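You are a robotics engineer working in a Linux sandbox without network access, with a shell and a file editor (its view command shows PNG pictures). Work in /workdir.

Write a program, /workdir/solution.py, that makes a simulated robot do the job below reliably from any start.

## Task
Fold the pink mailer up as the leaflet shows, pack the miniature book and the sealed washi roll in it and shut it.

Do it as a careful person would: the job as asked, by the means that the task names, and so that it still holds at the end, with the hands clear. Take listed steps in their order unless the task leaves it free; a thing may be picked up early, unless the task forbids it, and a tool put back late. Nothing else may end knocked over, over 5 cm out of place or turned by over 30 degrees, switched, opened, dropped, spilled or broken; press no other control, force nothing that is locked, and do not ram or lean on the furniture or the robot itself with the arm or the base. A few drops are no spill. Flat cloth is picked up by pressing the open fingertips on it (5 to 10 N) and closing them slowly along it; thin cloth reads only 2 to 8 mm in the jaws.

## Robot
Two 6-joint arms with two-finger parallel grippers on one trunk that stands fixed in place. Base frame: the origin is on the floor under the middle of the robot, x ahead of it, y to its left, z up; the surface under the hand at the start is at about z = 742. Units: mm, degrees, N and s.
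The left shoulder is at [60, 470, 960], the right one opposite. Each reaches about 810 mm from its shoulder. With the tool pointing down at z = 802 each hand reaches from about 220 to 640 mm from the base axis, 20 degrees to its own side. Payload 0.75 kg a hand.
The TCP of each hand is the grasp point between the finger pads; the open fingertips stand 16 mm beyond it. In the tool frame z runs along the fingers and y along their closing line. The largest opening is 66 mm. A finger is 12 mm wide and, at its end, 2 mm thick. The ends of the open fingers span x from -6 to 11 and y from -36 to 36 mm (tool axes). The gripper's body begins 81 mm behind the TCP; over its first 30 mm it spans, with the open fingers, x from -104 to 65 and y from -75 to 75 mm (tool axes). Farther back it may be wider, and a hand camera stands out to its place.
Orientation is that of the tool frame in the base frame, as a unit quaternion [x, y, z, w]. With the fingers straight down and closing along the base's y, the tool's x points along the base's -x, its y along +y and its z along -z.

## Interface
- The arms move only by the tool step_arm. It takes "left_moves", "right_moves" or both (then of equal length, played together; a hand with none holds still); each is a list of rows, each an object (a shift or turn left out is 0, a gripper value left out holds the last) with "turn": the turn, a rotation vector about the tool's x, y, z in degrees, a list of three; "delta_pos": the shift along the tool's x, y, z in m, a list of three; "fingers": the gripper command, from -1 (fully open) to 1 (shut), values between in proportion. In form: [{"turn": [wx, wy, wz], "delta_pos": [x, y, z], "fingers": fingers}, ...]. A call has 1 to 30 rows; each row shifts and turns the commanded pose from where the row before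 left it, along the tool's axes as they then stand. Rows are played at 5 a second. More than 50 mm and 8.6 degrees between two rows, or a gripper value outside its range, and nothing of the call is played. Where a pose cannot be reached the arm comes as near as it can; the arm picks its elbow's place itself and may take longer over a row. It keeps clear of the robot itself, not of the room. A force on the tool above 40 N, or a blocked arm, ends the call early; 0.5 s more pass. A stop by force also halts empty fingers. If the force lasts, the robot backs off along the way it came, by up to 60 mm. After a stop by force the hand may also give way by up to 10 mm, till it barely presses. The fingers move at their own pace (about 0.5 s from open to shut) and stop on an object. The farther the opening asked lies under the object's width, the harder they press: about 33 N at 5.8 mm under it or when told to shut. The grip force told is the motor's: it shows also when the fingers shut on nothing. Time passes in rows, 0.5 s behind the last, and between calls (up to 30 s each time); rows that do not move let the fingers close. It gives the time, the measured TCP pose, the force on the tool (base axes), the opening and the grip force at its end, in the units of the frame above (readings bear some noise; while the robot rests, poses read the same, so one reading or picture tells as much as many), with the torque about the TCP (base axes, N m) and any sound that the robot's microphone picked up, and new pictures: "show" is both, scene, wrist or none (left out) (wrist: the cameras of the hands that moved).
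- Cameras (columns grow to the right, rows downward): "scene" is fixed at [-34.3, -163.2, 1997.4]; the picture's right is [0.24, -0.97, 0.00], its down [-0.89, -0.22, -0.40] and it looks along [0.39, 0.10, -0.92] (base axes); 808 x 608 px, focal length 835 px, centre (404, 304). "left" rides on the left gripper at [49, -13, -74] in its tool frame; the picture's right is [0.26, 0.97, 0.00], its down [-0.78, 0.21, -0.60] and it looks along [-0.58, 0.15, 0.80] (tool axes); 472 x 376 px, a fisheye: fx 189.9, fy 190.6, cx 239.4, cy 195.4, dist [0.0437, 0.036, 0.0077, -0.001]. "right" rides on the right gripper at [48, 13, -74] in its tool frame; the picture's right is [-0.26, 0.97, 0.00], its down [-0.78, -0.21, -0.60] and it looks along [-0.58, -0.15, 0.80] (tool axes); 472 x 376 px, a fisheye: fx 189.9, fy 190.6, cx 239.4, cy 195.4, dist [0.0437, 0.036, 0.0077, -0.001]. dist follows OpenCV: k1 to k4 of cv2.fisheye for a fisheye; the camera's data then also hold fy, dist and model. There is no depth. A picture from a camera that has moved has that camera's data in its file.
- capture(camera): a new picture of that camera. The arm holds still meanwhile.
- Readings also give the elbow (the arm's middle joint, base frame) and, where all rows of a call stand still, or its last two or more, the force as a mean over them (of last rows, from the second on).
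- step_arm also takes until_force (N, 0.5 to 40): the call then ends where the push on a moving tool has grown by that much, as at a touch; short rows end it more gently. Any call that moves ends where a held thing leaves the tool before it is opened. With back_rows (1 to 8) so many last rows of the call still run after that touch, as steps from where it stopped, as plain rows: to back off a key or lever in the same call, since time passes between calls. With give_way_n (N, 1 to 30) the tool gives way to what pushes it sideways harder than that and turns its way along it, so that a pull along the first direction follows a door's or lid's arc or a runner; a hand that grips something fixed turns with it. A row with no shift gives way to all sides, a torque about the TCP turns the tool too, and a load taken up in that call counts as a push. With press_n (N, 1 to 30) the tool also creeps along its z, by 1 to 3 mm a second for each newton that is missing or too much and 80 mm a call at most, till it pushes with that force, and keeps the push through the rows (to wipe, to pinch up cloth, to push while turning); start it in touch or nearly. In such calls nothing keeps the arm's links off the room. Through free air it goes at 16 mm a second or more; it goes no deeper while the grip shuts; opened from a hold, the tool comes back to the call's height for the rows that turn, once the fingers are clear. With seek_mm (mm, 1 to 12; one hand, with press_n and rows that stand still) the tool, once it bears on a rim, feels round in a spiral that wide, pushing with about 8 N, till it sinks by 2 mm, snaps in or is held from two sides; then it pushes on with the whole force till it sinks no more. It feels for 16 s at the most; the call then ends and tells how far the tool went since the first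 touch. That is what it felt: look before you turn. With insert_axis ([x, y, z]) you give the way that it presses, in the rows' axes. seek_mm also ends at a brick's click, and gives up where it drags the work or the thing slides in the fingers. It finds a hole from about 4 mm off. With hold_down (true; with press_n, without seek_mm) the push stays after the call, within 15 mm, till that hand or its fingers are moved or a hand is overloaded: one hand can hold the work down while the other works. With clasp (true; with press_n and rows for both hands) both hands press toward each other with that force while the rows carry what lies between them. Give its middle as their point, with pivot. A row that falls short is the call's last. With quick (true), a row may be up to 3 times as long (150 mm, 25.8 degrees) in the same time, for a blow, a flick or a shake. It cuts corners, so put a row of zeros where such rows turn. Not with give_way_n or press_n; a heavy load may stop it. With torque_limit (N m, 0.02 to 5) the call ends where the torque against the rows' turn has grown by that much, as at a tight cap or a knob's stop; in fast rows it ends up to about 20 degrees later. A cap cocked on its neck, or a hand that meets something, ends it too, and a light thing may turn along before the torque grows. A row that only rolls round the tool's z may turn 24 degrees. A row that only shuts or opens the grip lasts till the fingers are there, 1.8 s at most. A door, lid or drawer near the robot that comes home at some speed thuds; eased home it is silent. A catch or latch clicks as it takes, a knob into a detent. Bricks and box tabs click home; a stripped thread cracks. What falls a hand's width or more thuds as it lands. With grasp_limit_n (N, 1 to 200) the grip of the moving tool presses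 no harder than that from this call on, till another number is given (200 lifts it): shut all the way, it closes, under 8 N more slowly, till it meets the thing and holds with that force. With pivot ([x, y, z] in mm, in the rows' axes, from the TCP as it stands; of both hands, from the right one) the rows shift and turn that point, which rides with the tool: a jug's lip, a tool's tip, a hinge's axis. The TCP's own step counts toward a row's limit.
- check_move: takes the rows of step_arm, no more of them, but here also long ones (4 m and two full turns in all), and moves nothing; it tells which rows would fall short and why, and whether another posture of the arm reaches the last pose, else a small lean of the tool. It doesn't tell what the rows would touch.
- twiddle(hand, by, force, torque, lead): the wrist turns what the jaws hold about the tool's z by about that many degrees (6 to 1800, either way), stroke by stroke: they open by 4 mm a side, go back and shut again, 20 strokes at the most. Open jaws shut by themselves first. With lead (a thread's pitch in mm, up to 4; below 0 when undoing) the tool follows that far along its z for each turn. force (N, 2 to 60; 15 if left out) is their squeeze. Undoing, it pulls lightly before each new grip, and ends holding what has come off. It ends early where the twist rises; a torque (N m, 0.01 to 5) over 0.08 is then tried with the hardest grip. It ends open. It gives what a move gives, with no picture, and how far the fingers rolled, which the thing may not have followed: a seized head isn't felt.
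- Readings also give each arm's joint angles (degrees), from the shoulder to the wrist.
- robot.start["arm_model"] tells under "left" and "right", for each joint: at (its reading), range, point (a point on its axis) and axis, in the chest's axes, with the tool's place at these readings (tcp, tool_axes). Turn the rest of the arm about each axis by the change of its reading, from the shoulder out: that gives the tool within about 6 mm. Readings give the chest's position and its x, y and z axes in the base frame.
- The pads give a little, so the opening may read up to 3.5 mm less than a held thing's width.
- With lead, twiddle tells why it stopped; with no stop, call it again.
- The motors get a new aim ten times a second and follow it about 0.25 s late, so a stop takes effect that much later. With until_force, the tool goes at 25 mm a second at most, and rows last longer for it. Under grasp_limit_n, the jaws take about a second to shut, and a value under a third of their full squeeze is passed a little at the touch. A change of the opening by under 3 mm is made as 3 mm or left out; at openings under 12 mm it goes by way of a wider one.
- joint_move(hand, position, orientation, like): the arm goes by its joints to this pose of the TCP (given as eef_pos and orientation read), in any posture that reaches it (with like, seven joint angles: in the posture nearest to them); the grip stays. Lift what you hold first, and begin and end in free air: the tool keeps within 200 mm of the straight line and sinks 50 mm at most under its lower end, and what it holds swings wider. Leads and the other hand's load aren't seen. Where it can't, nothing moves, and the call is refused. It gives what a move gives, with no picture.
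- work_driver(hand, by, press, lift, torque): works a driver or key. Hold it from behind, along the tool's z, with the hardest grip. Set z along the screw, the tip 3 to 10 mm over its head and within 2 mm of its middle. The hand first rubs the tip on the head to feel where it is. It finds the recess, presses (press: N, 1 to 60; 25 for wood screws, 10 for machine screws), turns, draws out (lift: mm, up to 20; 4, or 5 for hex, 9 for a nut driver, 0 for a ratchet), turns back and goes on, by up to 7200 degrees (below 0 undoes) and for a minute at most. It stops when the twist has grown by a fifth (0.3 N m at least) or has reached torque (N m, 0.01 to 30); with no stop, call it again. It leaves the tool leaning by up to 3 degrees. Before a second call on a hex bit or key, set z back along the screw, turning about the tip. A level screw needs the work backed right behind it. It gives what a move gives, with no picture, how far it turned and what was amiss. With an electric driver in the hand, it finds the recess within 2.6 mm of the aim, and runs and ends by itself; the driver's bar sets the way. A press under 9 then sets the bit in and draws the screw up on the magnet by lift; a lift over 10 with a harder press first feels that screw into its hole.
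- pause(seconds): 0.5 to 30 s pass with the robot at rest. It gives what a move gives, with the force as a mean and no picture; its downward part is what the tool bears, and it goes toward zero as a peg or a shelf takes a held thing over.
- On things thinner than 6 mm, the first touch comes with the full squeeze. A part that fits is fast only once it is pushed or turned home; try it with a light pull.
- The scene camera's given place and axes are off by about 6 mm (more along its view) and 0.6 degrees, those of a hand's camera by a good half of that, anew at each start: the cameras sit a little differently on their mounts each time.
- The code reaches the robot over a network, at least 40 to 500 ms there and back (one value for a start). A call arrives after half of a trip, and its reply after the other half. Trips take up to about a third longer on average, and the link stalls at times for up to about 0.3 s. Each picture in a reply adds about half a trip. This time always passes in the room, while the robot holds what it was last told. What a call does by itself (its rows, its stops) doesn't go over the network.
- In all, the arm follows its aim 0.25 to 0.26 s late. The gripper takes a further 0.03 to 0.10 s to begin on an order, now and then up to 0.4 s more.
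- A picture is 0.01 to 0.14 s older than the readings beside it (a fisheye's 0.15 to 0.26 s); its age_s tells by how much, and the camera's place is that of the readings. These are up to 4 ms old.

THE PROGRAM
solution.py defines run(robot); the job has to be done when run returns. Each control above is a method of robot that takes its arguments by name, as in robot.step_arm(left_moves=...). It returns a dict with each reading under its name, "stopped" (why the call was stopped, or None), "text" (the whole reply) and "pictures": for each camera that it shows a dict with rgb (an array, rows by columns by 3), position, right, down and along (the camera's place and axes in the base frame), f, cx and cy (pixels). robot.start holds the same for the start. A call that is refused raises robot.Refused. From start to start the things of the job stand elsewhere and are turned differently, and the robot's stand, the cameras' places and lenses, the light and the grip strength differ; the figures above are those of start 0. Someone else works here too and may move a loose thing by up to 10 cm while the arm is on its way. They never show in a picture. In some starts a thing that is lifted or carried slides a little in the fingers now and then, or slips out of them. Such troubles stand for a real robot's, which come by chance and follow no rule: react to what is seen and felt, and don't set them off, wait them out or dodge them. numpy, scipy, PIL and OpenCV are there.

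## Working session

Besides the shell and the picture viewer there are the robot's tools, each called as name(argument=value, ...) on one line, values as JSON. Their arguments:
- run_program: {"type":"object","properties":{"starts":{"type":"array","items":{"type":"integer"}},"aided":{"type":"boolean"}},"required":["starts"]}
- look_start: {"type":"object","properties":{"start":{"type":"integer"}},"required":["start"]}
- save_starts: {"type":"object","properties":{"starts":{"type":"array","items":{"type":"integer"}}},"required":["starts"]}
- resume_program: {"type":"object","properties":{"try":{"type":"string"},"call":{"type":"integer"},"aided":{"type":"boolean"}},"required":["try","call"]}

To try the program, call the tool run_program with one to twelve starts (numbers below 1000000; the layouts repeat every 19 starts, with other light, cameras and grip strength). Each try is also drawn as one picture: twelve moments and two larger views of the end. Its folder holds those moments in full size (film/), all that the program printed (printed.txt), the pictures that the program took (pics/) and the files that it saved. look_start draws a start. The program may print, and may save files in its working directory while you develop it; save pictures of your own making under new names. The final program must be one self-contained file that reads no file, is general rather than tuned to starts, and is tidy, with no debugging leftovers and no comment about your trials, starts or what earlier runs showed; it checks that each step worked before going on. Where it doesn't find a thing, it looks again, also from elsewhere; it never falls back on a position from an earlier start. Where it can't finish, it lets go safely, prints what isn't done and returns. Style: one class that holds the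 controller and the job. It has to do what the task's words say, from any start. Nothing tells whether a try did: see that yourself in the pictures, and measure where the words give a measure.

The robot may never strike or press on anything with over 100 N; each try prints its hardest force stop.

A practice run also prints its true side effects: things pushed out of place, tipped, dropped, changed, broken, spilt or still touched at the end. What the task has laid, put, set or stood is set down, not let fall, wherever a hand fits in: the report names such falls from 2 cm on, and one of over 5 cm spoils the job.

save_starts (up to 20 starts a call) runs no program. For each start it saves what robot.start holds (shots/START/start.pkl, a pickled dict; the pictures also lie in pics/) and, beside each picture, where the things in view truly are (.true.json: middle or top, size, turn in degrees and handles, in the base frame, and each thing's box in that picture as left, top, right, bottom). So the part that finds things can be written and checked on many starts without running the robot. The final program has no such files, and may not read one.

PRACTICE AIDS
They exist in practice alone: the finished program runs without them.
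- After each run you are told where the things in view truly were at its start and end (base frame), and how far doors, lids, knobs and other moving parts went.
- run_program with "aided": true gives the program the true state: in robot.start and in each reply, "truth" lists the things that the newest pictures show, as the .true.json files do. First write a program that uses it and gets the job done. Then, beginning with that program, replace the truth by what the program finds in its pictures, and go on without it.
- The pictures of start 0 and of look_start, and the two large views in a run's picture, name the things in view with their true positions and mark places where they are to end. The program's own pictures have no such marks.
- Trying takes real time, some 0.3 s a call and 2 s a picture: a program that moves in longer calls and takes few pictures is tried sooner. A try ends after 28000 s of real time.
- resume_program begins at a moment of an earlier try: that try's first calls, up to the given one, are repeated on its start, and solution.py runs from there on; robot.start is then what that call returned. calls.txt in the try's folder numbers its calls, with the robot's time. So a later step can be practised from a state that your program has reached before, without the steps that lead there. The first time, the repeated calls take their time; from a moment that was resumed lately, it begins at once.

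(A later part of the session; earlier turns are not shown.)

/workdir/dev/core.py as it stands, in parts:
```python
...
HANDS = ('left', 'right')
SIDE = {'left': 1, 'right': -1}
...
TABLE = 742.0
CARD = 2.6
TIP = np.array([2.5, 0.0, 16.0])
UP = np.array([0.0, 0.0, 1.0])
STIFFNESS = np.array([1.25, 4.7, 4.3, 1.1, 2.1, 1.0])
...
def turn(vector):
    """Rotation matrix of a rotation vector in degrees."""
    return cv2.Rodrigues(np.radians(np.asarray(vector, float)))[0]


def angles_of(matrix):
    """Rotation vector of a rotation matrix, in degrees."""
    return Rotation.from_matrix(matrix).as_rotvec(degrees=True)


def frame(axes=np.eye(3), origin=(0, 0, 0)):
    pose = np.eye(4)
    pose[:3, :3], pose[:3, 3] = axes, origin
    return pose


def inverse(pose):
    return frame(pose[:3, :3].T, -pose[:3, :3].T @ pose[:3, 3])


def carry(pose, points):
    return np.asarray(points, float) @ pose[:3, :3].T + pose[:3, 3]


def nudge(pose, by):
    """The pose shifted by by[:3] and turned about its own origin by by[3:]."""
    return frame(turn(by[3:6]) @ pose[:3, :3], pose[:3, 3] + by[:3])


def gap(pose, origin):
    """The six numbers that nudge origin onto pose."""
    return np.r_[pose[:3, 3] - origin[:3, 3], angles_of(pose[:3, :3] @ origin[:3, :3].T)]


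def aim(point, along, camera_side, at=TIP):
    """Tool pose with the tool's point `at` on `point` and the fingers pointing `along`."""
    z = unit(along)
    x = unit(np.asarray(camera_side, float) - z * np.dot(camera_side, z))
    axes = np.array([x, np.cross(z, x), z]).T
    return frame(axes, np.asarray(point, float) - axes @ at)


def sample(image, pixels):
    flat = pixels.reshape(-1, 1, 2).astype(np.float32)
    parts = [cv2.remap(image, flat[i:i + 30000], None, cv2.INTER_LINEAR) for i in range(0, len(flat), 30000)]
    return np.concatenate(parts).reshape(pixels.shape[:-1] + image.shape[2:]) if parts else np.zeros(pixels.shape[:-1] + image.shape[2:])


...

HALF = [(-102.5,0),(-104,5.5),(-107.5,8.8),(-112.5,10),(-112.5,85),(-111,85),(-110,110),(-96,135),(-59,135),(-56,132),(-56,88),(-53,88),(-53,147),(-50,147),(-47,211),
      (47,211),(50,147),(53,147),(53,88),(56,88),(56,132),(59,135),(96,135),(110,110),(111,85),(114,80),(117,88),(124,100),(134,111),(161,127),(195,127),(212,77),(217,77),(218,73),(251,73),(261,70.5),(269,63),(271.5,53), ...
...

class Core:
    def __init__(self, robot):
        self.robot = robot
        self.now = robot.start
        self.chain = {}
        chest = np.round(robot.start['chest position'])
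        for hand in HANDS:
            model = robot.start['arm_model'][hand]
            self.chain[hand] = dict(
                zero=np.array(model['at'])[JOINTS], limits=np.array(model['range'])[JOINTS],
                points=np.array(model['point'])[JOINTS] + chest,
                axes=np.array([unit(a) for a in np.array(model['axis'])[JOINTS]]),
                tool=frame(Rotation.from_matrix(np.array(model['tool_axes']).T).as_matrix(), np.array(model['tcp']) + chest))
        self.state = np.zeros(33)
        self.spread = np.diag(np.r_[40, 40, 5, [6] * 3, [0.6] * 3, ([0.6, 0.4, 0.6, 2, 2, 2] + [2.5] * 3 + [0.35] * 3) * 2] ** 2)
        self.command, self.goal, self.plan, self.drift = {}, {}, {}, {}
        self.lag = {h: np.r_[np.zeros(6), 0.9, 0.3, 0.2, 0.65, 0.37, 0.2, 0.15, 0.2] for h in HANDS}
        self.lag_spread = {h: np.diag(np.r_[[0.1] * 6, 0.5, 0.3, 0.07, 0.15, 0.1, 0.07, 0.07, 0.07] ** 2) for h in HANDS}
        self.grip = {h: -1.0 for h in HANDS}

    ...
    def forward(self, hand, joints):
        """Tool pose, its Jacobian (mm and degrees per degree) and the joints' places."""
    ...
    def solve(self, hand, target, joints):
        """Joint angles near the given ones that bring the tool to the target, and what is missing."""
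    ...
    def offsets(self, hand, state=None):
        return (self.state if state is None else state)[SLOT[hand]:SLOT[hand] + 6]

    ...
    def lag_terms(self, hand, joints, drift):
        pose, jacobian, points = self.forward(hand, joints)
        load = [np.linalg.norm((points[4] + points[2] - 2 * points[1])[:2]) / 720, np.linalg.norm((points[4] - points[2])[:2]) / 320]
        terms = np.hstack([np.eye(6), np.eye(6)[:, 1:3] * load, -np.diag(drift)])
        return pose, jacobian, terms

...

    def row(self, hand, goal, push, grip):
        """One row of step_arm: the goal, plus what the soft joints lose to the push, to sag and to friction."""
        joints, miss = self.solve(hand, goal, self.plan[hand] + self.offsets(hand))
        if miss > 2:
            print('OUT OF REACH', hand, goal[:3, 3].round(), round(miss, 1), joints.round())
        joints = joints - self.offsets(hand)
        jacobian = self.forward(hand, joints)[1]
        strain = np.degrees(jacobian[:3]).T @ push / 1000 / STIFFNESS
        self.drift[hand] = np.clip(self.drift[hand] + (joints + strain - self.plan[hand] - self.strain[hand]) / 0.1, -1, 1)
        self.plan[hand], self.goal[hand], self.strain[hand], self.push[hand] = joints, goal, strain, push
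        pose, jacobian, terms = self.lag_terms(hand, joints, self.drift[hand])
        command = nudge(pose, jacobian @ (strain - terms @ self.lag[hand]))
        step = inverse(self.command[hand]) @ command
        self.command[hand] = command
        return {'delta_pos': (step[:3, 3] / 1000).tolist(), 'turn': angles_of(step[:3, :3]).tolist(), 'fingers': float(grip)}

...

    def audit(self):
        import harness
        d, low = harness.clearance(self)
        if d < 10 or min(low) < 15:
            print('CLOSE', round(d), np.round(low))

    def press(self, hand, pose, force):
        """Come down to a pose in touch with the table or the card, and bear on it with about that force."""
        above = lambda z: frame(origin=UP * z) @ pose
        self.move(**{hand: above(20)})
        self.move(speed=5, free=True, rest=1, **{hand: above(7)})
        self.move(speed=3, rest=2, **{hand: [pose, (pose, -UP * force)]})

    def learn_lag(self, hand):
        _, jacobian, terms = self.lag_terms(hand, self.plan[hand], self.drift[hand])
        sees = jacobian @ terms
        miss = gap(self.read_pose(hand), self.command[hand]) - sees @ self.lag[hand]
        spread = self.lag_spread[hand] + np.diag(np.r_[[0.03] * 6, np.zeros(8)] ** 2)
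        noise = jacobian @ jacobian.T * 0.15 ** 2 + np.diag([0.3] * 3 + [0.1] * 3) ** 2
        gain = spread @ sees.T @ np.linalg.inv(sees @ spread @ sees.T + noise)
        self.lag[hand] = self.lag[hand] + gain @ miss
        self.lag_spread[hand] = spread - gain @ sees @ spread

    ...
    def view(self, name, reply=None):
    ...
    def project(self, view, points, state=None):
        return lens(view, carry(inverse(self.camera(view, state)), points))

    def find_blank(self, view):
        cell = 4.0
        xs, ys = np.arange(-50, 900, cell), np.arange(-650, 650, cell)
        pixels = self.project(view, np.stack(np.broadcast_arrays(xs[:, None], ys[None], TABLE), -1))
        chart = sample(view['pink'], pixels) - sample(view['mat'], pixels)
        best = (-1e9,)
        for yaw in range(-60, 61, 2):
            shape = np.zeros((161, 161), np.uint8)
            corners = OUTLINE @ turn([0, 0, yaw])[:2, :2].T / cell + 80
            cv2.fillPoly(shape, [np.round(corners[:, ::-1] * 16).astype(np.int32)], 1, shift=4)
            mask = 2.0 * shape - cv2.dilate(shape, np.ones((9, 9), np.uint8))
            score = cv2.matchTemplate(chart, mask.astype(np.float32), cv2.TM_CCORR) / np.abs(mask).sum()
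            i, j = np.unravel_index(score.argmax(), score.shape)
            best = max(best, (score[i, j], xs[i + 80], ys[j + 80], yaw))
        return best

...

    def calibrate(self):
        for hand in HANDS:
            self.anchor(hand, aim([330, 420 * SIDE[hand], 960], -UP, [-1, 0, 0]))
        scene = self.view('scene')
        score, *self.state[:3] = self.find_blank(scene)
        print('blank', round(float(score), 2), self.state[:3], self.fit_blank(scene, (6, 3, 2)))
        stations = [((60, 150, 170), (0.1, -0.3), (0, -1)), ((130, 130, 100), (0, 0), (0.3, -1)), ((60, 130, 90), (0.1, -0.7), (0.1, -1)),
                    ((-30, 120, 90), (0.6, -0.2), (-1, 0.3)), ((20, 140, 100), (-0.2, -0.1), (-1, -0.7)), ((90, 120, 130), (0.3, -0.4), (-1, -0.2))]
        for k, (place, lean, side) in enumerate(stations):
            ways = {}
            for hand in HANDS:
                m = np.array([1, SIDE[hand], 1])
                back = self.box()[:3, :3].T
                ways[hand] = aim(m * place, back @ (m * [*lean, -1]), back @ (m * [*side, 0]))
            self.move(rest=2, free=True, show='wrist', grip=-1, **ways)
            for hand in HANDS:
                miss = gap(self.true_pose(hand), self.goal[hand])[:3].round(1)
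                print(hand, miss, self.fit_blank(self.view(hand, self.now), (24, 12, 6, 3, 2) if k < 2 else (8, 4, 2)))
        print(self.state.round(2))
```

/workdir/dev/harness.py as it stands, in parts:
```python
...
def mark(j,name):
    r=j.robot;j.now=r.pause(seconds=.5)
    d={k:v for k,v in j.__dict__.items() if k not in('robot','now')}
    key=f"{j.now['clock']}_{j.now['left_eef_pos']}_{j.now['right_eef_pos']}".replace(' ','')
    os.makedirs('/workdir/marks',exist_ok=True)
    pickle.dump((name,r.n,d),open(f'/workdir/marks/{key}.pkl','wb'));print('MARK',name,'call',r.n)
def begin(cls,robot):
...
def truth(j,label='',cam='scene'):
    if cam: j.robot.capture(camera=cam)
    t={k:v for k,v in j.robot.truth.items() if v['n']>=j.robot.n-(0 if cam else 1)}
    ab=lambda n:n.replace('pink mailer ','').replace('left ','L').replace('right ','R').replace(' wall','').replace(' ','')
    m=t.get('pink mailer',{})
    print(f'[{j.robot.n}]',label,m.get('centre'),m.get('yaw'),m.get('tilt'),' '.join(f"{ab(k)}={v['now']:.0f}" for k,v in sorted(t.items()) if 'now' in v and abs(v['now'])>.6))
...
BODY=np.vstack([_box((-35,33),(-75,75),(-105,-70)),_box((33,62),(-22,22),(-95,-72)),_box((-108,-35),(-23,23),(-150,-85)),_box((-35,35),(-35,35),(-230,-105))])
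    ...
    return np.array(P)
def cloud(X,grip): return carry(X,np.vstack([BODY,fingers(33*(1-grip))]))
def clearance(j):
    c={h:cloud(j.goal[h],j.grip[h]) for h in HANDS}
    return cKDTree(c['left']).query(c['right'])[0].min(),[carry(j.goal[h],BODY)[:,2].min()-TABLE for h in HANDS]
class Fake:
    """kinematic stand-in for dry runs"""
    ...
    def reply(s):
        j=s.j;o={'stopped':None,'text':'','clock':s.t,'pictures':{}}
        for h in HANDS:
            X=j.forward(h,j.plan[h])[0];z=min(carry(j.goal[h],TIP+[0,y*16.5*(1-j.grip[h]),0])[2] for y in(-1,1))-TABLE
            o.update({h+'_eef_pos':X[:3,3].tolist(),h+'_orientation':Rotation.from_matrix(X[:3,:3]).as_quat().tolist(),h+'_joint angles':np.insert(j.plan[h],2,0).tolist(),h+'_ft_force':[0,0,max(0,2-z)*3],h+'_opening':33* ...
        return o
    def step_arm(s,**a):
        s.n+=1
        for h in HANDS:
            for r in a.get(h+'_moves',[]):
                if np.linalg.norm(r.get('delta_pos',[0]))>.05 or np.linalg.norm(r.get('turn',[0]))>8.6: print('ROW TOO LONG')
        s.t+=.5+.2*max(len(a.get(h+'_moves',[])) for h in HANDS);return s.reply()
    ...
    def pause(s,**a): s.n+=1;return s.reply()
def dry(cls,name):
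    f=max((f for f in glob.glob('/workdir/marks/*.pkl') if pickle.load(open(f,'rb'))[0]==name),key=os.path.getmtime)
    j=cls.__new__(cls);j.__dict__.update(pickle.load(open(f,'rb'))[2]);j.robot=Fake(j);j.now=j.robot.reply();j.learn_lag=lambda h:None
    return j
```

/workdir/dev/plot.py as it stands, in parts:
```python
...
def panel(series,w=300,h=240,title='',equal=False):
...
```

resume_program(try="runs/006_start10", call=10, aided=true)

```text
start 10: the program ran to its end; ended at 70 s after 26 calls; force stops 0; side effects: mailer back is still touched; picture: runs/019_start10/film.png
truly, at the start (base frame, mm): pink mailer middle [316.0, 61.0, 743.0], turned -92.0 degrees; miniature book middle [476.0, -193.0, 751.0], turned 166.0 degrees; pink mailer inside top [320.0, 61.0, 745.0], turned -92.0 degrees; sealed washi roll middle [553.0, 236.0, 750.0], turned -68.0 degrees; pink mailer left inner wall middle [322.0, 244.0, 743.0], turned to 0.0 degrees (shut 90.0, open 0.0); pink mailer left wall top middle [321.0, 212.0, 743.0], turned to 0.0 degrees (shut 90.0, open 0.0); pink mailer left back ear middle [402.0, 167.0, 743.0], turned to 0.0 degrees (shut 90.0, open 0.0); pink mailer left outer wall middle [320.0, 179.0, 743.0], turned to -0.0 degrees (shut 90.0, open 0.0); folded blue t-shirt middle [369.0, 420.0, 773.0], turned -89.0 degrees; pink mailer left lid wing middle [485.0, 154.0, 743.0], turned to 0.0 degrees (shut 90.0, open 0.0); pink mailer left front ear middle [238.0, 172.0, 743.0], turned to -0.0 degrees (shut 90.0, open 0.0); folded blue t-shirt middle [379.0, 424.0, 752.0], turned -91.0 degrees; pink mailer right wall top middle [311.0, -90.0, 743.0], turned to 0.0 degrees (shut 90.0, open 0.0); pink mailer right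 inner wall middle [310.0, -122.0, 743.0], turned to 0.0 degrees (shut 90.0, open 0.0); pink mailer right outer wall middle [312.0, -57.0, 743.0], turned to -0.0 degrees (shut 90.0, open 0.0); pink mailer right back ear middle [395.0, -50.0, 743.0], turned to 0.0 degrees (shut 90.0, open 0.0)
truly, at the end (base frame, mm): pink mailer middle [317.0, 62.0, 744.0], turned -92.0 degrees; miniature book middle [476.0, -193.0, 751.0], turned 166.0 degrees; pink mailer inside top [321.0, 62.0, 745.0], turned -92.0 degrees; sealed washi roll middle [553.0, 236.0, 750.0], turned -68.0 degrees; pink mailer left back ear middle [403.0, 167.0, 750.0], turned to 16.2 degrees (shut 90.0, open 0.0); pink mailer left outer wall middle [321.0, 180.0, 744.0], turned to 0.0 degrees (shut 90.0, open 0.0); pink mailer left lid wing middle [486.0, 155.0, 744.0], turned to 0.2 degrees (shut 90.0, open 0.0); pink mailer left wall top middle [322.0, 212.0, 744.0], turned to -0.0 degrees (shut 90.0, open 0.0); pink mailer back wall middle [401.0, 59.0, 743.0], turned to -0.0 degrees (shut 90.0, open 0.0); pink mailer left inner wall middle [323.0, 245.0, 744.0], turned to -0.0 degrees (shut 90.0, open 0.0); pink mailer lid middle [483.0, 57.0, 744.0], turned to 0.0 degrees (shut 90.0, open 0.0); pink mailer left front ear middle [239.0, 173.0, 744.0], turned to 0.0 degrees (shut 90.0, open 0.0); pink mailer front wall middle [234.0, 64.0, 744.0], turned to -0.0 degrees (shut 90.0, open 0.0); pink mailer tuck flap middle [561.0, 54.0, 744.0], turned to -0.0 degrees (shut 90.0, open 0.0); pink mailer right back ear middle [396.0, -49.0, 744.0], turned to 0.0 degrees (shut 90.0, open 0.0); pink mailer right lid wing middle [480.0, -42.0, 744.0], turned to 0.0 degrees (shut 90.0, open 0.0)
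truly, parts that move: pink mailer left inner wall turns from 90 (shut) to 0 (open) degrees: 0 at the start, 0 to 0 on the way, -0 at the end; pink mailer left wall top turns from 90 (shut) to 0 (open) degrees: 0 at the start, 0 to 0 on the way, -0 at the end; pink mailer left back ear turns from 90 (shut) to 0 (open) degrees: 0 at the start, 0 to 42.1 on the way, 16.2 at the end; pink mailer left outer wall turns from 90 (shut) to 0 (open) degrees: -0 at the start, -0 to -0 on the way, 0 at the end; pink mailer left lid wing turns from 90 (shut) to 0 (open) degrees: 0 at the start, 0 to 0.2 on the way, 0.2 at the end; pink mailer left front ear turns from 90 (shut) to 0 (open) degrees: -0 at the start, -0 to -0 on the way, 0 at the end; pink mailer right wall top turns from 90 (shut) to 0 (open) degrees: 0 at the start, 0 to 0 on the way, 0 at the end; pink mailer right inner wall turns from 90 (shut) to 0 (open) degrees: 0 at the start, 0 to 0 on the way, 0 at the end
RESUME cal 0.4
  (14) [ 76.  138.8   0.9] l [ 76.1 105.9   2.6] F[ 1.  -1.  20.5] r [   1.1 -299.4  200. ] F[ 2.4  3.6 -0.3] 
  (15) (56.5, 7.8) l [ 76.8 110.5   2.3] F[-3.   3.7 29.7] r [   0.9 -300.   200. ] F[ 2.5  2.3 -0.4] 
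82.31906146779608
[16] shut [317.0, 63.0, 744.0] -92.0 0 
  (17) (53.8, 7.1, array([ 76.3, 137.5,   3.5])) l [ 76.6 109.2   3.6] F[-3.4  3.9 19.2] r [   0.9 -299.6  200. ] F[ 1.5  1.8 -0.2] 
[18] 0 [317.0, 63.0, 744.0] -92.0 0 Lbackear=3
  (19) (53.5, 6.4, array([ 76.4, 137.5,   6.1])) l [ 76.6 109.2   4.8] F[-4.2  5.1 20.2] r [   0.9 -299.7  200.1] F[ 3.2  2.  -0.8] 
[20] 3 [317.0, 63.0, 744.0] -92.0 0 Lbackear=6
  (21) (53.5, 6.3, array([ 76.4, 137.2,   9.1])) l [ 76.6 109.1   6.4] F[-3.2  2.4 18.1] r [   0.8 -299.8  200.1] F[ 1.9  2.  -1.1] 
[22] 6 [317.0, 63.0, 744.0] -92.0 0 Lbackear=9
  (23) (53.3, 7.9, array([ 76.5, 136.6,  12.8])) l [ 76.8 108.7   8.2] F[-3.9  3.  19. ] r [   0.7 -300.   200.2] F[ 1.4  2.  -0.5] 
[24] 10 [317.0, 63.0, 744.0] -92.0 0 Lbackear=13
  (25) (52.9, 6.4, array([ 76.6, 135.6,  17.7])) l [ 76.8 108.2  10.6] F[-3.6  4.4 18.9] r [   0.7 -300.   200.2] F[ 1.4  1.1 -2.1] 
[26] 15 [317.0, 63.0, 744.0] -92.0 0 Lbackear=19
  (27) (52.5, 7.6, array([ 76.6, 133.6,  22.1])) l [ 76.8 107.   12.7] F[-2.2  3.2 18.9] r [   0.6 -300.1  200.3] F[ 1.6  1.4 -0.8] 
[28] 20 [317.0, 63.0, 744.0] -92.0 0 Lbackear=24
  (29) (47.5, 6.9, array([ 76.8, 132.4,  30.2])) l [ 76.9 107.9  16.1] F[-1.7  2.9 16.5] r [   0.4 -300.5  200.4] F[ 2.   1.7 -1.3] 
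[30] 30 [317.0, 63.0, 744.0] -92.0 0 Lbackear=32
  (31) (47.2, 6.7, array([ 76.8, 127.3,  37.5])) l [ 77.  105.5  19.5] F[-3.   5.2 17. ] r [   0.3 -300.5  200.4] F[ 1.6  1.1 -0.5] 
[32] 40 [317.0, 63.0, 744.0] -92.0 0 Lbackear=42
[34] released [317.0, 62.0, 744.0] -92.0 0 Lbackear=16
[36] wait [317.0, 62.0, 744.0] -92.0 0 Lbackear=16
```

```bash
cd /workdir
python3 - <<'EOF'
s=open('/workdir/dev/core.py').read()
a=s.index("HALF = [");b=s.index("class Core:")
s=s[:a]+'''def mirrored(half):
    return half + [(u, -v) for u, v in half[::-1]]


# name: (parent, a point of the crease, the way from the crease to the free edge, outline), all on the flat blank
PANELS = {
    'base': (None, None, None, mirrored([(-54, 88), (54, 88)])),
    'front': ('base', (-54, 0), (-1, 0), mirrored([(-102.5, 1), (-104, 5.5), (-107.5, 8.8), (-112.5, 10), (-112.5, 85), (-54, 85)])),
    'back': ('base', (54, 0), (1, 0), mirrored([(54, 85), (113, 85)])),
    'lid': ('back', (113, 0), (1, 0), mirrored([(113, 77), (217.6, 77)])),
    'tuck': ('lid', (217.6, 0), (1, 0), mirrored([(217.6, 73), (251, 73), (261, 70.5), (269, 63), (271.5, 53)]))}
for _hand, _s in SIDE.items():
    _ear = [(56, 85), (56, 132), (59, 135), (96, 135), (110, 110), (111, 85)]
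    for _name, _parent, _outline in (
            ('front ear', 'front', [(-u, v) for u, v in _ear]), ('back ear', 'back', _ear),
            ('wing', 'lid', [(114, 77), (117, 88), (124, 100), (134, 111), (161, 127), (195, 127), (212, 77)]),
            ('outer', 'base', [(-53, 88), (-53, 147.2), (53, 147.2), (53, 88)]),
            ('top', _hand + ' outer', [(-50, 147.2), (-50, 154.1), (50, 154.1), (50, 147.2)]),
            ('inner', _hand + ' top', [(-50, 154.1), (-47, 211), (47, 211), (50, 154.1)])):
        PANELS[_hand + ' ' + _name] = (_parent, (0, _s * _outline[0][1]), (0, _s), [(u, _s * v) for u, v in _outline])
SLOT = {'scene': 3, 'left': 9, 'right': 21, **{name: 32 + k for k, name in enumerate(PANELS) if k}}


def along_edges(polygon, step=5.0, trim=2.0):
    """Points along an outline and the outward normals there."""
    polygon = np.array(polygon, float)
    following = np.roll(polygon, -1, 0)
    sense = np.sign((polygon[:, 0] * following[:, 1] - polygon[:, 1] * following[:, 0]).sum())
    points, normals = [], []
    for a, b in zip(polygon, following):
        length = np.linalg.norm(b - a)
        if length > 2 * trim + 1:
            count = max(1, int((length - 2 * trim) / step))
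            for t in trim + (np.arange(count) + 0.5) * (length - 2 * trim) / count:
                points.append(np.r_[a + (b - a) * t / length, CARD / 2])
                normals.append(np.cross(np.r_[(b - a) / length, 0], UP) * sense)
    return np.array(points), np.array(normals)


def spin(point, vector):
    """The motion that turns about a point by a rotation vector in degrees."""
    return frame(origin=point) @ frame(turn(vector)) @ frame(origin=-np.asarray(point, float))


def spot(pose, opening=0.0, push=(0, 0, 0)):
    """A waypoint: the tool's pose, the opening of the jaws and the force with which the tool bears."""
    return pose, float(opening), np.array(push, float)


'''+s[b:]
s=s.replace("self.state = np.zeros(33)","self.state = np.zeros(49)")
s=s.replace("+ [0.35] * 3) * 2] ** 2)","+ [0.35] * 3) * 2, [0.2] * 16] ** 2)")
s=s.replace("self.grip = {h: -1.0 for h in HANDS}","self.opening = {h: OPEN for h in HANDS}\n        self.push, self.strain = {h: np.zeros(3) for h in HANDS}, {h: np.zeros(6) for h in HANDS}")
s=s.replace("CARD = 2.6\n","CARD = 2.6\nOPEN = 66.0\n")
a=s.index("    def row(self");b=s.index("    def audit(self)")
s=s[:a]+'''    def row(self, hand, goal, opening, push):
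        """One row of step_arm: the goal, plus what the soft joints lose to the push, to sag and to friction."""
        joints, miss = self.solve(hand, goal, self.plan[hand] + self.offsets(hand))
        if miss > 2:
            raise RuntimeError(f'OUT OF REACH {hand} {goal[:3, 3].round()} {miss:.1f} {joints.round()}')
        joints = joints - self.offsets(hand)
        jacobian = self.forward(hand, joints)[1]
        strain = np.degrees(jacobian[:3]).T @ push / 1000 / STIFFNESS
        self.drift[hand] = np.clip(self.drift[hand] + (joints + strain - self.plan[hand] - self.strain[hand]) / 0.1, -1, 1)
        self.plan[hand], self.goal[hand], self.strain[hand] = joints, goal, strain
        self.push[hand], self.opening[hand] = push, opening
        pose, jacobian, terms = self.lag_terms(hand, joints, self.drift[hand])
        command = nudge(pose, jacobian @ (strain - terms @ self.lag[hand]))
        step = inverse(self.command[hand]) @ command
        self.command[hand] = command
        self.audit()
        return {'delta_pos': (step[:3, 3] / 1000).tolist(), 'turn': angles_of(step[:3, :3]).tolist(), 'fingers': self.fingers(hand)}

    def fingers(self, hand):
        return float(np.clip(1 - 2 * self.opening[hand] / OPEN, -1, 1))

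    def move(self, speed=25.0, rest=0, free=False, show='none', squeeze=None, **ways):
        """Lead the hands through their waypoints (in the box's frame), speed in mm a row."""
        box = self.box()
        ways = {h: way if isinstance(way, list) else [way] for h, way in ways.items()}
        rows = {h: [] for h in ways}
        for leg in range(max(map(len, ways.values()))):
            legs, count = {}, 1
            for hand, way in ways.items():
                pose, opening, push = way[min(leg, len(way) - 1)]
                tip = self.goal[hand] @ frame(origin=TIP)
                span = gap(box @ pose @ frame(origin=TIP), tip)
                push = box[:3, :3] @ push - self.push[hand]
                legs[hand] = tip, span, self.opening[hand], opening - self.opening[hand], self.push[hand], push
                count = max(count, np.linalg.norm(span[:3]) / speed, np.linalg.norm(span[3:]) / min(6.0, 1.5 + speed / 4), np.linalg.norm(push) / 5)
            count = int(np.ceil(count - 1e-6))
            for share in np.arange(1, count + 1) / count:
                for hand, (tip, span, opening, wider, push, harder) in legs.items():
                    rows[hand].append(self.row(hand, nudge(tip, span * share) @ frame(origin=-TIP), opening + wider * share, push + harder * share))
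        for hand in ways:
            rows[hand] += [{'fingers': self.fingers(hand)}] * rest
        total = len(next(iter(rows.values())))
        for first in range(0, total, 30):
            last = first + 30 >= total
            self.now = self.robot.step_arm(show=show if last else 'none', **({'grasp_limit_n': squeeze} if squeeze else {}),
                                           **{h + '_moves': r[first:first + 30] for h, r in rows.items()})
            trouble = self.now['stopped'] or [v for k, v in self.now.items() if 'out of reach' in k]
            if trouble:
                print('STOPPED', trouble)
                raise RuntimeError(trouble)
        if free:
            for hand in ways:
                self.learn_lag(hand)

'''+s[b:]
a=s.index("    def audit(self)");b=s.index("    def learn_lag")
s=s[:a]+'''    def audit(self):
        pass

    def press(self, hand, pose, opening, force):
        """Come down to a pose in touch with the table or the card, and bear on it with about that force."""
        above = lambda z: spot(frame(origin=UP * z) @ pose, opening)
        self.move(**{hand: above(20)})
        self.move(speed=5, free=True, rest=1, **{hand: above(7)})
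        self.move(speed=3, rest=1, **{hand: [above(0), spot(pose, opening, -UP * force)]})

'''+s[b:]
a=s.index("    def find_blank");b=s.index("    def calibrate")
s=s[:a]+'''    def panels(self, state=None):
        """The motion that takes each panel from the flat blank to where it is, in the box's frame."""
        state = self.state if state is None else state
        poses = {}
        for name, (parent, crease, out, _) in PANELS.items():
            poses[name] = poses[parent] @ spin([*crease, CARD / 2], np.array([out[1], -out[0], 0]) * state[SLOT[name]]) if parent else np.eye(4)
        return poses

    def find_blank(self, view):
        cell = 4.0
        xs, ys = np.arange(-50, 900, cell), np.arange(-650, 650, cell)
        pixels = self.project(view, np.stack(np.broadcast_arrays(xs[:, None], ys[None], TABLE), -1))
        chart = sample(view['pink'], pixels) - sample(view['mat'], pixels)
        best = (-1e9,)
        for yaw in range(-60, 61, 2):
            shape = np.zeros((161, 161), np.uint8)
            for *_, outline in PANELS.values():
                corners = np.array(outline) @ turn([0, 0, yaw])[:2, :2].T / cell + 80
                cv2.fillPoly(shape, [np.round(corners[:, ::-1] * 16).astype(np.int32)], 1, shift=4)
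            mask = 2.0 * shape - cv2.dilate(shape, np.ones((9, 9), np.uint8))
            score = cv2.matchTemplate(chart, mask.astype(np.float32), cv2.TM_CCORR) / np.abs(mask).sum()
            i, j = np.unravel_index(score.argmax(), score.shape)
            best = max(best, (score[i, j], xs[i + 80], ys[j + 80], yaw))
        return best

    def fit_blank(self, view, windows):
        edges = [along_edges(panel[3]) for panel in PANELS.values()]
        owner = np.concatenate([[k] * len(e[0]) for k, e in enumerate(edges)])
        middle, outward = (np.vstack(part) for part in zip(*edges))

        def place(points, which, state):
            poses = np.array(list(self.panels(state).values()))[which]
            return self.project(view, carry(self.box(state), np.einsum('nij,nj->ni', poses[:, :3, :3], points) + poses[:, :3, 3]), state)

        prior, state, known = self.state, self.state.copy(), np.linalg.inv(self.spread)
        for window in windows:
            pixels = place(middle, owner, state)
            tangent = place(middle + np.cross(UP, outward) * 0.5, owner, state) - pixels
            normal = tangent[:, ::-1] * [1, -1] / (np.linalg.norm(tangent, axis=1, keepdims=True) + 1e-9)
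            normal *= np.sign(((place(middle + outward * 0.5, owner, state) - pixels) * normal).sum(1))[:, None]
            points = middle + UP * CARD / 2 * np.sign(((place(middle + UP, owner, state) - pixels) * normal).sum(1))[:, None]
            cover = np.zeros(view['pink'].shape, np.float32)
            for k in range(len(edges)):
                cv2.fillPoly(cover, [np.round(pixels[owner == k] * 16).astype(np.int32)], 1, shift=4)
            pixels = place(points, owner, state)
            clear = sample(cover, pixels[:, None] + normal[:, None] * np.array([[2], [4], [6]])).max(1) < 0.5
            steps = np.arange(-window - 3, window + 3.1, 0.5)
            line = pixels[:, None] + normal[:, None] * steps[:, None]
            contrast, pink, mat = (sample(view[k], line) for k in ('contrast', 'pink', 'mat'))
            steps = steps[6:-6]
            strength = (contrast[:, 4:-8] - contrast[:, 8:-4]) * (pink[:, :-12] > 0.5) * (mat[:, 12:] > 0.5) * (1 - 0.3 * np.abs(steps) / window)
            index = np.clip(strength.argmax(1), 1, len(steps) - 2)
            a, b, c = (strength[np.arange(len(index)), index + k] for k in (-1, 0, 1))
            shift = steps[index] + 0.5 * np.clip((a - c) / (2 * (a - 2 * b + c) - 1e-9), -0.5, 0.5)
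            seen = (b > 15) & clear
            found = (pixels + normal * shift[:, None])[seen]
            miss = lambda s: ((place(points[seen], owner[seen], s) - found) * normal[seen]).sum(1)
            error = miss(state)
            slope = np.array([(miss(state + d) - error) / 0.01 for d in np.eye(len(state)) * 0.01]).T
            step = np.zeros(len(state))
            for _ in range(3):
                weight = 1 / (1 + ((error + slope @ step) / (window / 4)) ** 2) / 1.5 ** 2
                info = known + slope.T @ (slope * weight[:, None])
                step = -np.linalg.solve(info, slope.T @ (weight * error) + known @ (state - prior))
            state = state + step
        self.state, self.spread = state, np.linalg.inv(info)
        return int(seen.sum()), round(float(np.median(np.abs(error + slope @ step))), 2)

    def doubt(self, shift=0.0, yaw=0.0, **creases):
        """Allow for a slip of the box, and set creases to (angle, how far off it may be)."""
        self.spread[:3, :3] += np.diag([shift, shift, yaw]) ** 2
        for name, (angle, spread) in creases.items():
            k = SLOT[name]
            self.spread[k], self.spread[:, k] = 0, 0
            self.state[k], self.spread[k, k] = angle, spread ** 2

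'''+s[b:]
s=s.replace("ways[hand] = aim(m * place, back @ (m * [*lean, -1]), back @ (m * [*side, 0]))","ways[hand] = spot(aim(m * place, back @ (m * [*lean, -1]), back @ (m * [*side, 0])), OPEN)")
s=s.replace("show='wrist', grip=-1, **ways","show='wrist', **ways")
s=s.replace("                print(hand, miss, self.fit_blank(self.view(hand, self.now), (24, 12, 6, 3, 2) if k < 2 else (8, 4, 2)))\n        print(self.state.round(2))","                report.append(self.fit_blank(self.view(hand, self.now), (24, 12, 6, 3, 2) if k < 2 else (8, 4, 2)))\n        print(report)")
s=s.replace("        for k, (place, lean, side) in enumerate(stations):","        report = []\n        for k, (place, lean, side) in enumerate(stations):")
open('/workdir/dev/core.py','w').write(s)
h=open('/workdir/dev/harness.py').read()
h=h.replace("def cloud(X,grip): return carry(X,np.vstack([BODY,fingers(33*(1-grip))]))","def cloud(X,op): return carry(X,np.vstack([BODY,fingers(op)]))")
h=h.replace("cloud(j.goal[h],j.grip[h])","cloud(j.goal[h],j.opening[h])").replace("y*16.5*(1-j.grip[h])","y*j.opening[h]/2").replace("33*(1-j.grip[h])","j.opening[h]")
a=h.index("def dry(")
h=h[:a]+'''def audit(j):
    if len(j.goal)<2: return
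    d,low=clearance(j);P=np.vstack([cloud(j.goal[h],j.opening[h]) for h in HANDS]);k=P[P[:,2]<860,0].min(initial=999)
    q=[j.solve(h,j.goal[h],j.plan[h]+j.offsets(h))[0] for h in HANDS]
    r=[np.linalg.norm((j.forward(h,a)[2][4]-j.chain[h]['points'][1])) for h,a in zip(HANDS,q)]
    v=np.r_[d,low,k,610-np.array(r),[abs(a[4]) for a in q],[175-abs(a[5]) for a in q]]
    A=j.robot.worst;A[j.robot.n]=np.minimum(A.get(j.robot.n,v),v)
def report(j):
    print('call hands lowL lowR xmin reachL reachR j5L j5R j6L j6R')
    for n,v in j.robot.worst.items():
        if (v<[10,12,12,180,15,15,12,12,8,8]).any(): print(n+1,v.round().astype(int))
def dry(cls,name):
    f=max((f for f in glob.glob('/workdir/marks/*.pkl') if pickle.load(open(f,'rb'))[0]==name),key=os.path.getmtime)
    j=cls.__new__(cls);_,n,d=pickle.load(open(f,'rb'));j.__dict__.update(d);j.robot=Fake(j);j.robot.n=n;j.robot.worst={};j.now=j.robot.reply();j.learn_lag=lambda h:None
    j.audit=lambda:audit(j);j.view=lambda *a:None;j.fit_blank=lambda *a:None
    return j
'''
open('/workdir/dev/harness.py','w').write(h)
EOF
cat > dry.py <<'EOF'
import sys;sys.path.insert(0,'/workdir/dev')
import harness,solution
solution.mark=solution.st=solution.truth=solution.log=lambda *a,**k:None
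J=[]
def b(cls,robot): J.append(harness.dry(cls,sys.argv[1]));return J[0],sys.argv[1]
solution.begin=b
try: solution.run(None)
except RuntimeError as e: print('call',J[0].robot.n+1,e)
harness.report(J[0]);print('dry',J[0].robot.n,'calls',round(J[0].robot.t),'s')
EOF
rm marks/*
cat > dev/job.py <<'EOF'
from core import *
sin=lambda a:np.sin(np.radians(a));cos=lambda a:np.cos(np.radians(a))
class Job(Core):
    def look(self, *names):
        for name in names:
            r = self.fit_blank(self.view(name), (16, 8, 4, 2))
        print('   look', r, self.state[:3], {n: round(self.state[k]) for n, k in SLOT.items() if k > 32 and abs(self.state[k]) > 2})

    def slide(self, hand, grip, place):
        """Drag the blank to a place (x, y, yaw) with both open fingertips."""
        self.press(hand, grip, OPEN, 10)
        target = inverse(self.box()) @ self.box(place) @ grip
        self.move(speed=8, rest=1, **{hand: spot(target, OPEN, -UP * 10)})
        self.move(speed=10, **{hand: [spot(frame(origin=UP * 5) @ target, OPEN), spot(frame(origin=UP * 90) @ target, OPEN)]})
        self.state[:3] = place
        self.doubt(6, 3)

    def straddle(self, root, out, lean, camera, tilt, opening):
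        """Pose with one fingertip on root and the other toward out, raised by tilt; the hand leans along the crease."""
        axis = np.cross(out, UP)
        pose = aim([0, 0, 0], -UP * cos(lean) - axis * sin(lean), axis * camera)
        pose = frame(origin=np.array(out) * opening / 2) @ pose
        return frame(turn(axis * tilt), np.array(root) + UP * (0.5 + 3.5 * abs(sin(lean)) + 1.5 * sin(tilt))) @ pose
EOF
cat > solution.py <<'EOF'
import sys; sys.path.insert(0,'/workdir/dev')
from job import *
from harness import *
def run(robot):
    j,at=begin(Job,robot)
    if not at:
        j.calibrate();mark(j,'cal')
    j.move(right=spot(aim([0,-250,150],-UP,[-1,0,0]),OPEN),left=spot(aim([0,40,80],-UP,[-1,0,0]),OPEN))
    j.slide('left',aim([0,40,CARD+.5],-UP,[-1,0,0]),np.array([350,10,0.]))
    j.look('left','right');truth(j,cam=None);mark(j,'slid')
EOF
```

```text
(no output)
```

run_program(starts=[10], aided=true)

```text
start 10: the program ran to its end; ended at 41 s after 19 calls; force stops 0; side effects: none; picture: runs/020_start10/film.png
truly, at the start (base frame, mm): pink mailer middle [316.0, 61.0, 743.0], turned -92.0 degrees; miniature book middle [476.0, -193.0, 751.0], turned 166.0 degrees; pink mailer inside top [320.0, 61.0, 745.0], turned -92.0 degrees; sealed washi roll middle [553.0, 236.0, 750.0], turned -68.0 degrees; pink mailer left inner wall middle [322.0, 244.0, 743.0], turned to 0.0 degrees (shut 90.0, open 0.0); pink mailer left wall top middle [321.0, 212.0, 743.0], turned to 0.0 degrees (shut 90.0, open 0.0); pink mailer left back ear middle [402.0, 167.0, 743.0], turned to 0.0 degrees (shut 90.0, open 0.0); pink mailer left outer wall middle [320.0, 179.0, 743.0], turned to -0.0 degrees (shut 90.0, open 0.0); folded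 blue t-shirt middle [369.0, 420.0, 773.0], turned -89.0 degrees; pink mailer left lid wing middle [485.0, 154.0, 743.0], turned to 0.0 degrees (shut 90.0, open 0.0); pink mailer left front ear middle [238.0, 172.0, 743.0], turned to -0.0 degrees (shut 90.0, open 0.0); folded blue t-shirt middle [379.0, 424.0, 752.0], turned -91.0 degrees; pink mailer right wall top middle [311.0, -90.0, 743.0], turned to 0.0 degrees (shut 90.0, open 0.0); pink mailer right inner wall middle [310.0, -122.0, 743.0], turned to 0.0 degrees (shut 90.0, open 0.0); pink mailer right outer wall middle [312.0, -57.0, 743.0], turned to -0.0 degrees (shut 90.0, open 0.0); pink mailer right back ear middle [395.0, -50.0, 743.0], turned to 0.0 degrees (shut 90.0, open 0.0)
truly, at the end (base frame, mm): pink mailer middle [347.0, 17.0, 744.0], turned -89.0 degrees; miniature book middle [476.0, -193.0, 751.0], turned 166.0 degrees; pink mailer inside top [351.0, 17.0, 745.0], turned -89.0 degrees; sealed washi roll middle [553.0, 236.0, 750.0], turned -68.0 degrees; pink mailer left outer wall middle [346.0, 135.0, 744.0], turned to 0.0 degrees (shut 90.0, open 0.0); pink mailer back wall middle [431.0, 19.0, 744.0], turned to -0.0 degrees (shut 90.0, open 0.0); pink mailer front wall middle [264.0, 16.0, 744.0], turned to 0.0 degrees (shut 90.0, open 0.0); pink mailer left back ear middle [428.0, 127.0, 744.0], turned to 0.0 degrees (shut 90.0, open 0.0); pink mailer left front ear middle [264.0, 125.0, 744.0], turned to 0.0 degrees (shut 90.0, open 0.0); pink mailer left wall top middle [345.0, 168.0, 744.0], turned to -0.0 degrees (shut 90.0, open 0.0); pink mailer right inner wall middle [350.0, -166.0, 744.0], turned to 0.0 degrees (shut 90.0, open 0.0); pink mailer right wall top middle [349.0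, -133.0, 744.0], turned to 0.0 degrees (shut 90.0, open 0.0); pink mailer left inner wall middle [345.0, 200.0, 744.0], turned to -0.0 degrees (shut 90.0, open 0.0); pink mailer right outer wall middle [349.0, -101.0, 744.0], turned to 0.0 degrees (shut 90.0, open 0.0); pink mailer right back ear middle [431.0, -90.0, 744.0], turned to 0.0 degrees (shut 90.0, open 0.0); pink mailer right front ear middle [267.0, -92.0, 744.0], turned to 0.0 degrees (shut 90.0, open 0.0)
truly, parts that move: pink mailer left inner wall turns from 90 (shut) to 0 (open) degrees: 0 at the start, 0 to 0 on the way, -0 at the end; pink mailer left wall top turns from 90 (shut) to 0 (open) degrees: 0 at the start, 0 to 0 on the way, -0 at the end; pink mailer left back ear turns from 90 (shut) to 0 (open) degrees: 0 at the start, 0 to 0 on the way, 0 at the end; pink mailer left outer wall turns from 90 (shut) to 0 (open) degrees: -0 at the start, -0 to -0 on the way, 0 at the end; pink mailer left lid wing turns from 90 (shut) to 0 (open) degrees: 0 at the start, 0 to 0 on the way, 0 at the end; pink mailer left front ear turns from 90 (shut) to 0 (open) degrees: -0 at the start, -0 to -0 on the way, 0 at the end; pink mailer right wall top turns from 90 (shut) to 0 (open) degrees: 0 at the start, 0 to 0 on the way, 0 at the end; pink mailer right inner wall turns from 90 (shut) to 0 (open) degrees: 0 at the start, 0 to 0 on the way, 0 at the end
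blank 0.91 [310.  66.   0.] (245, 0.14)
[(136, 0.12), (118, 0.18), (76, 0.15), (75, 0.24), (136, 0.17), (122, 0.13), (148, 0.13), (146, 0.09), (74, 0.24), (77, 0.33), (128, 0.12), (127, 0.12)]
MARK cal call 10
   look (121, 0.2) [345.4  12.9   0. ] {}
[18]  [347.0, 17.0, 744.0] -89.0 0 
MARK slid call 19
```

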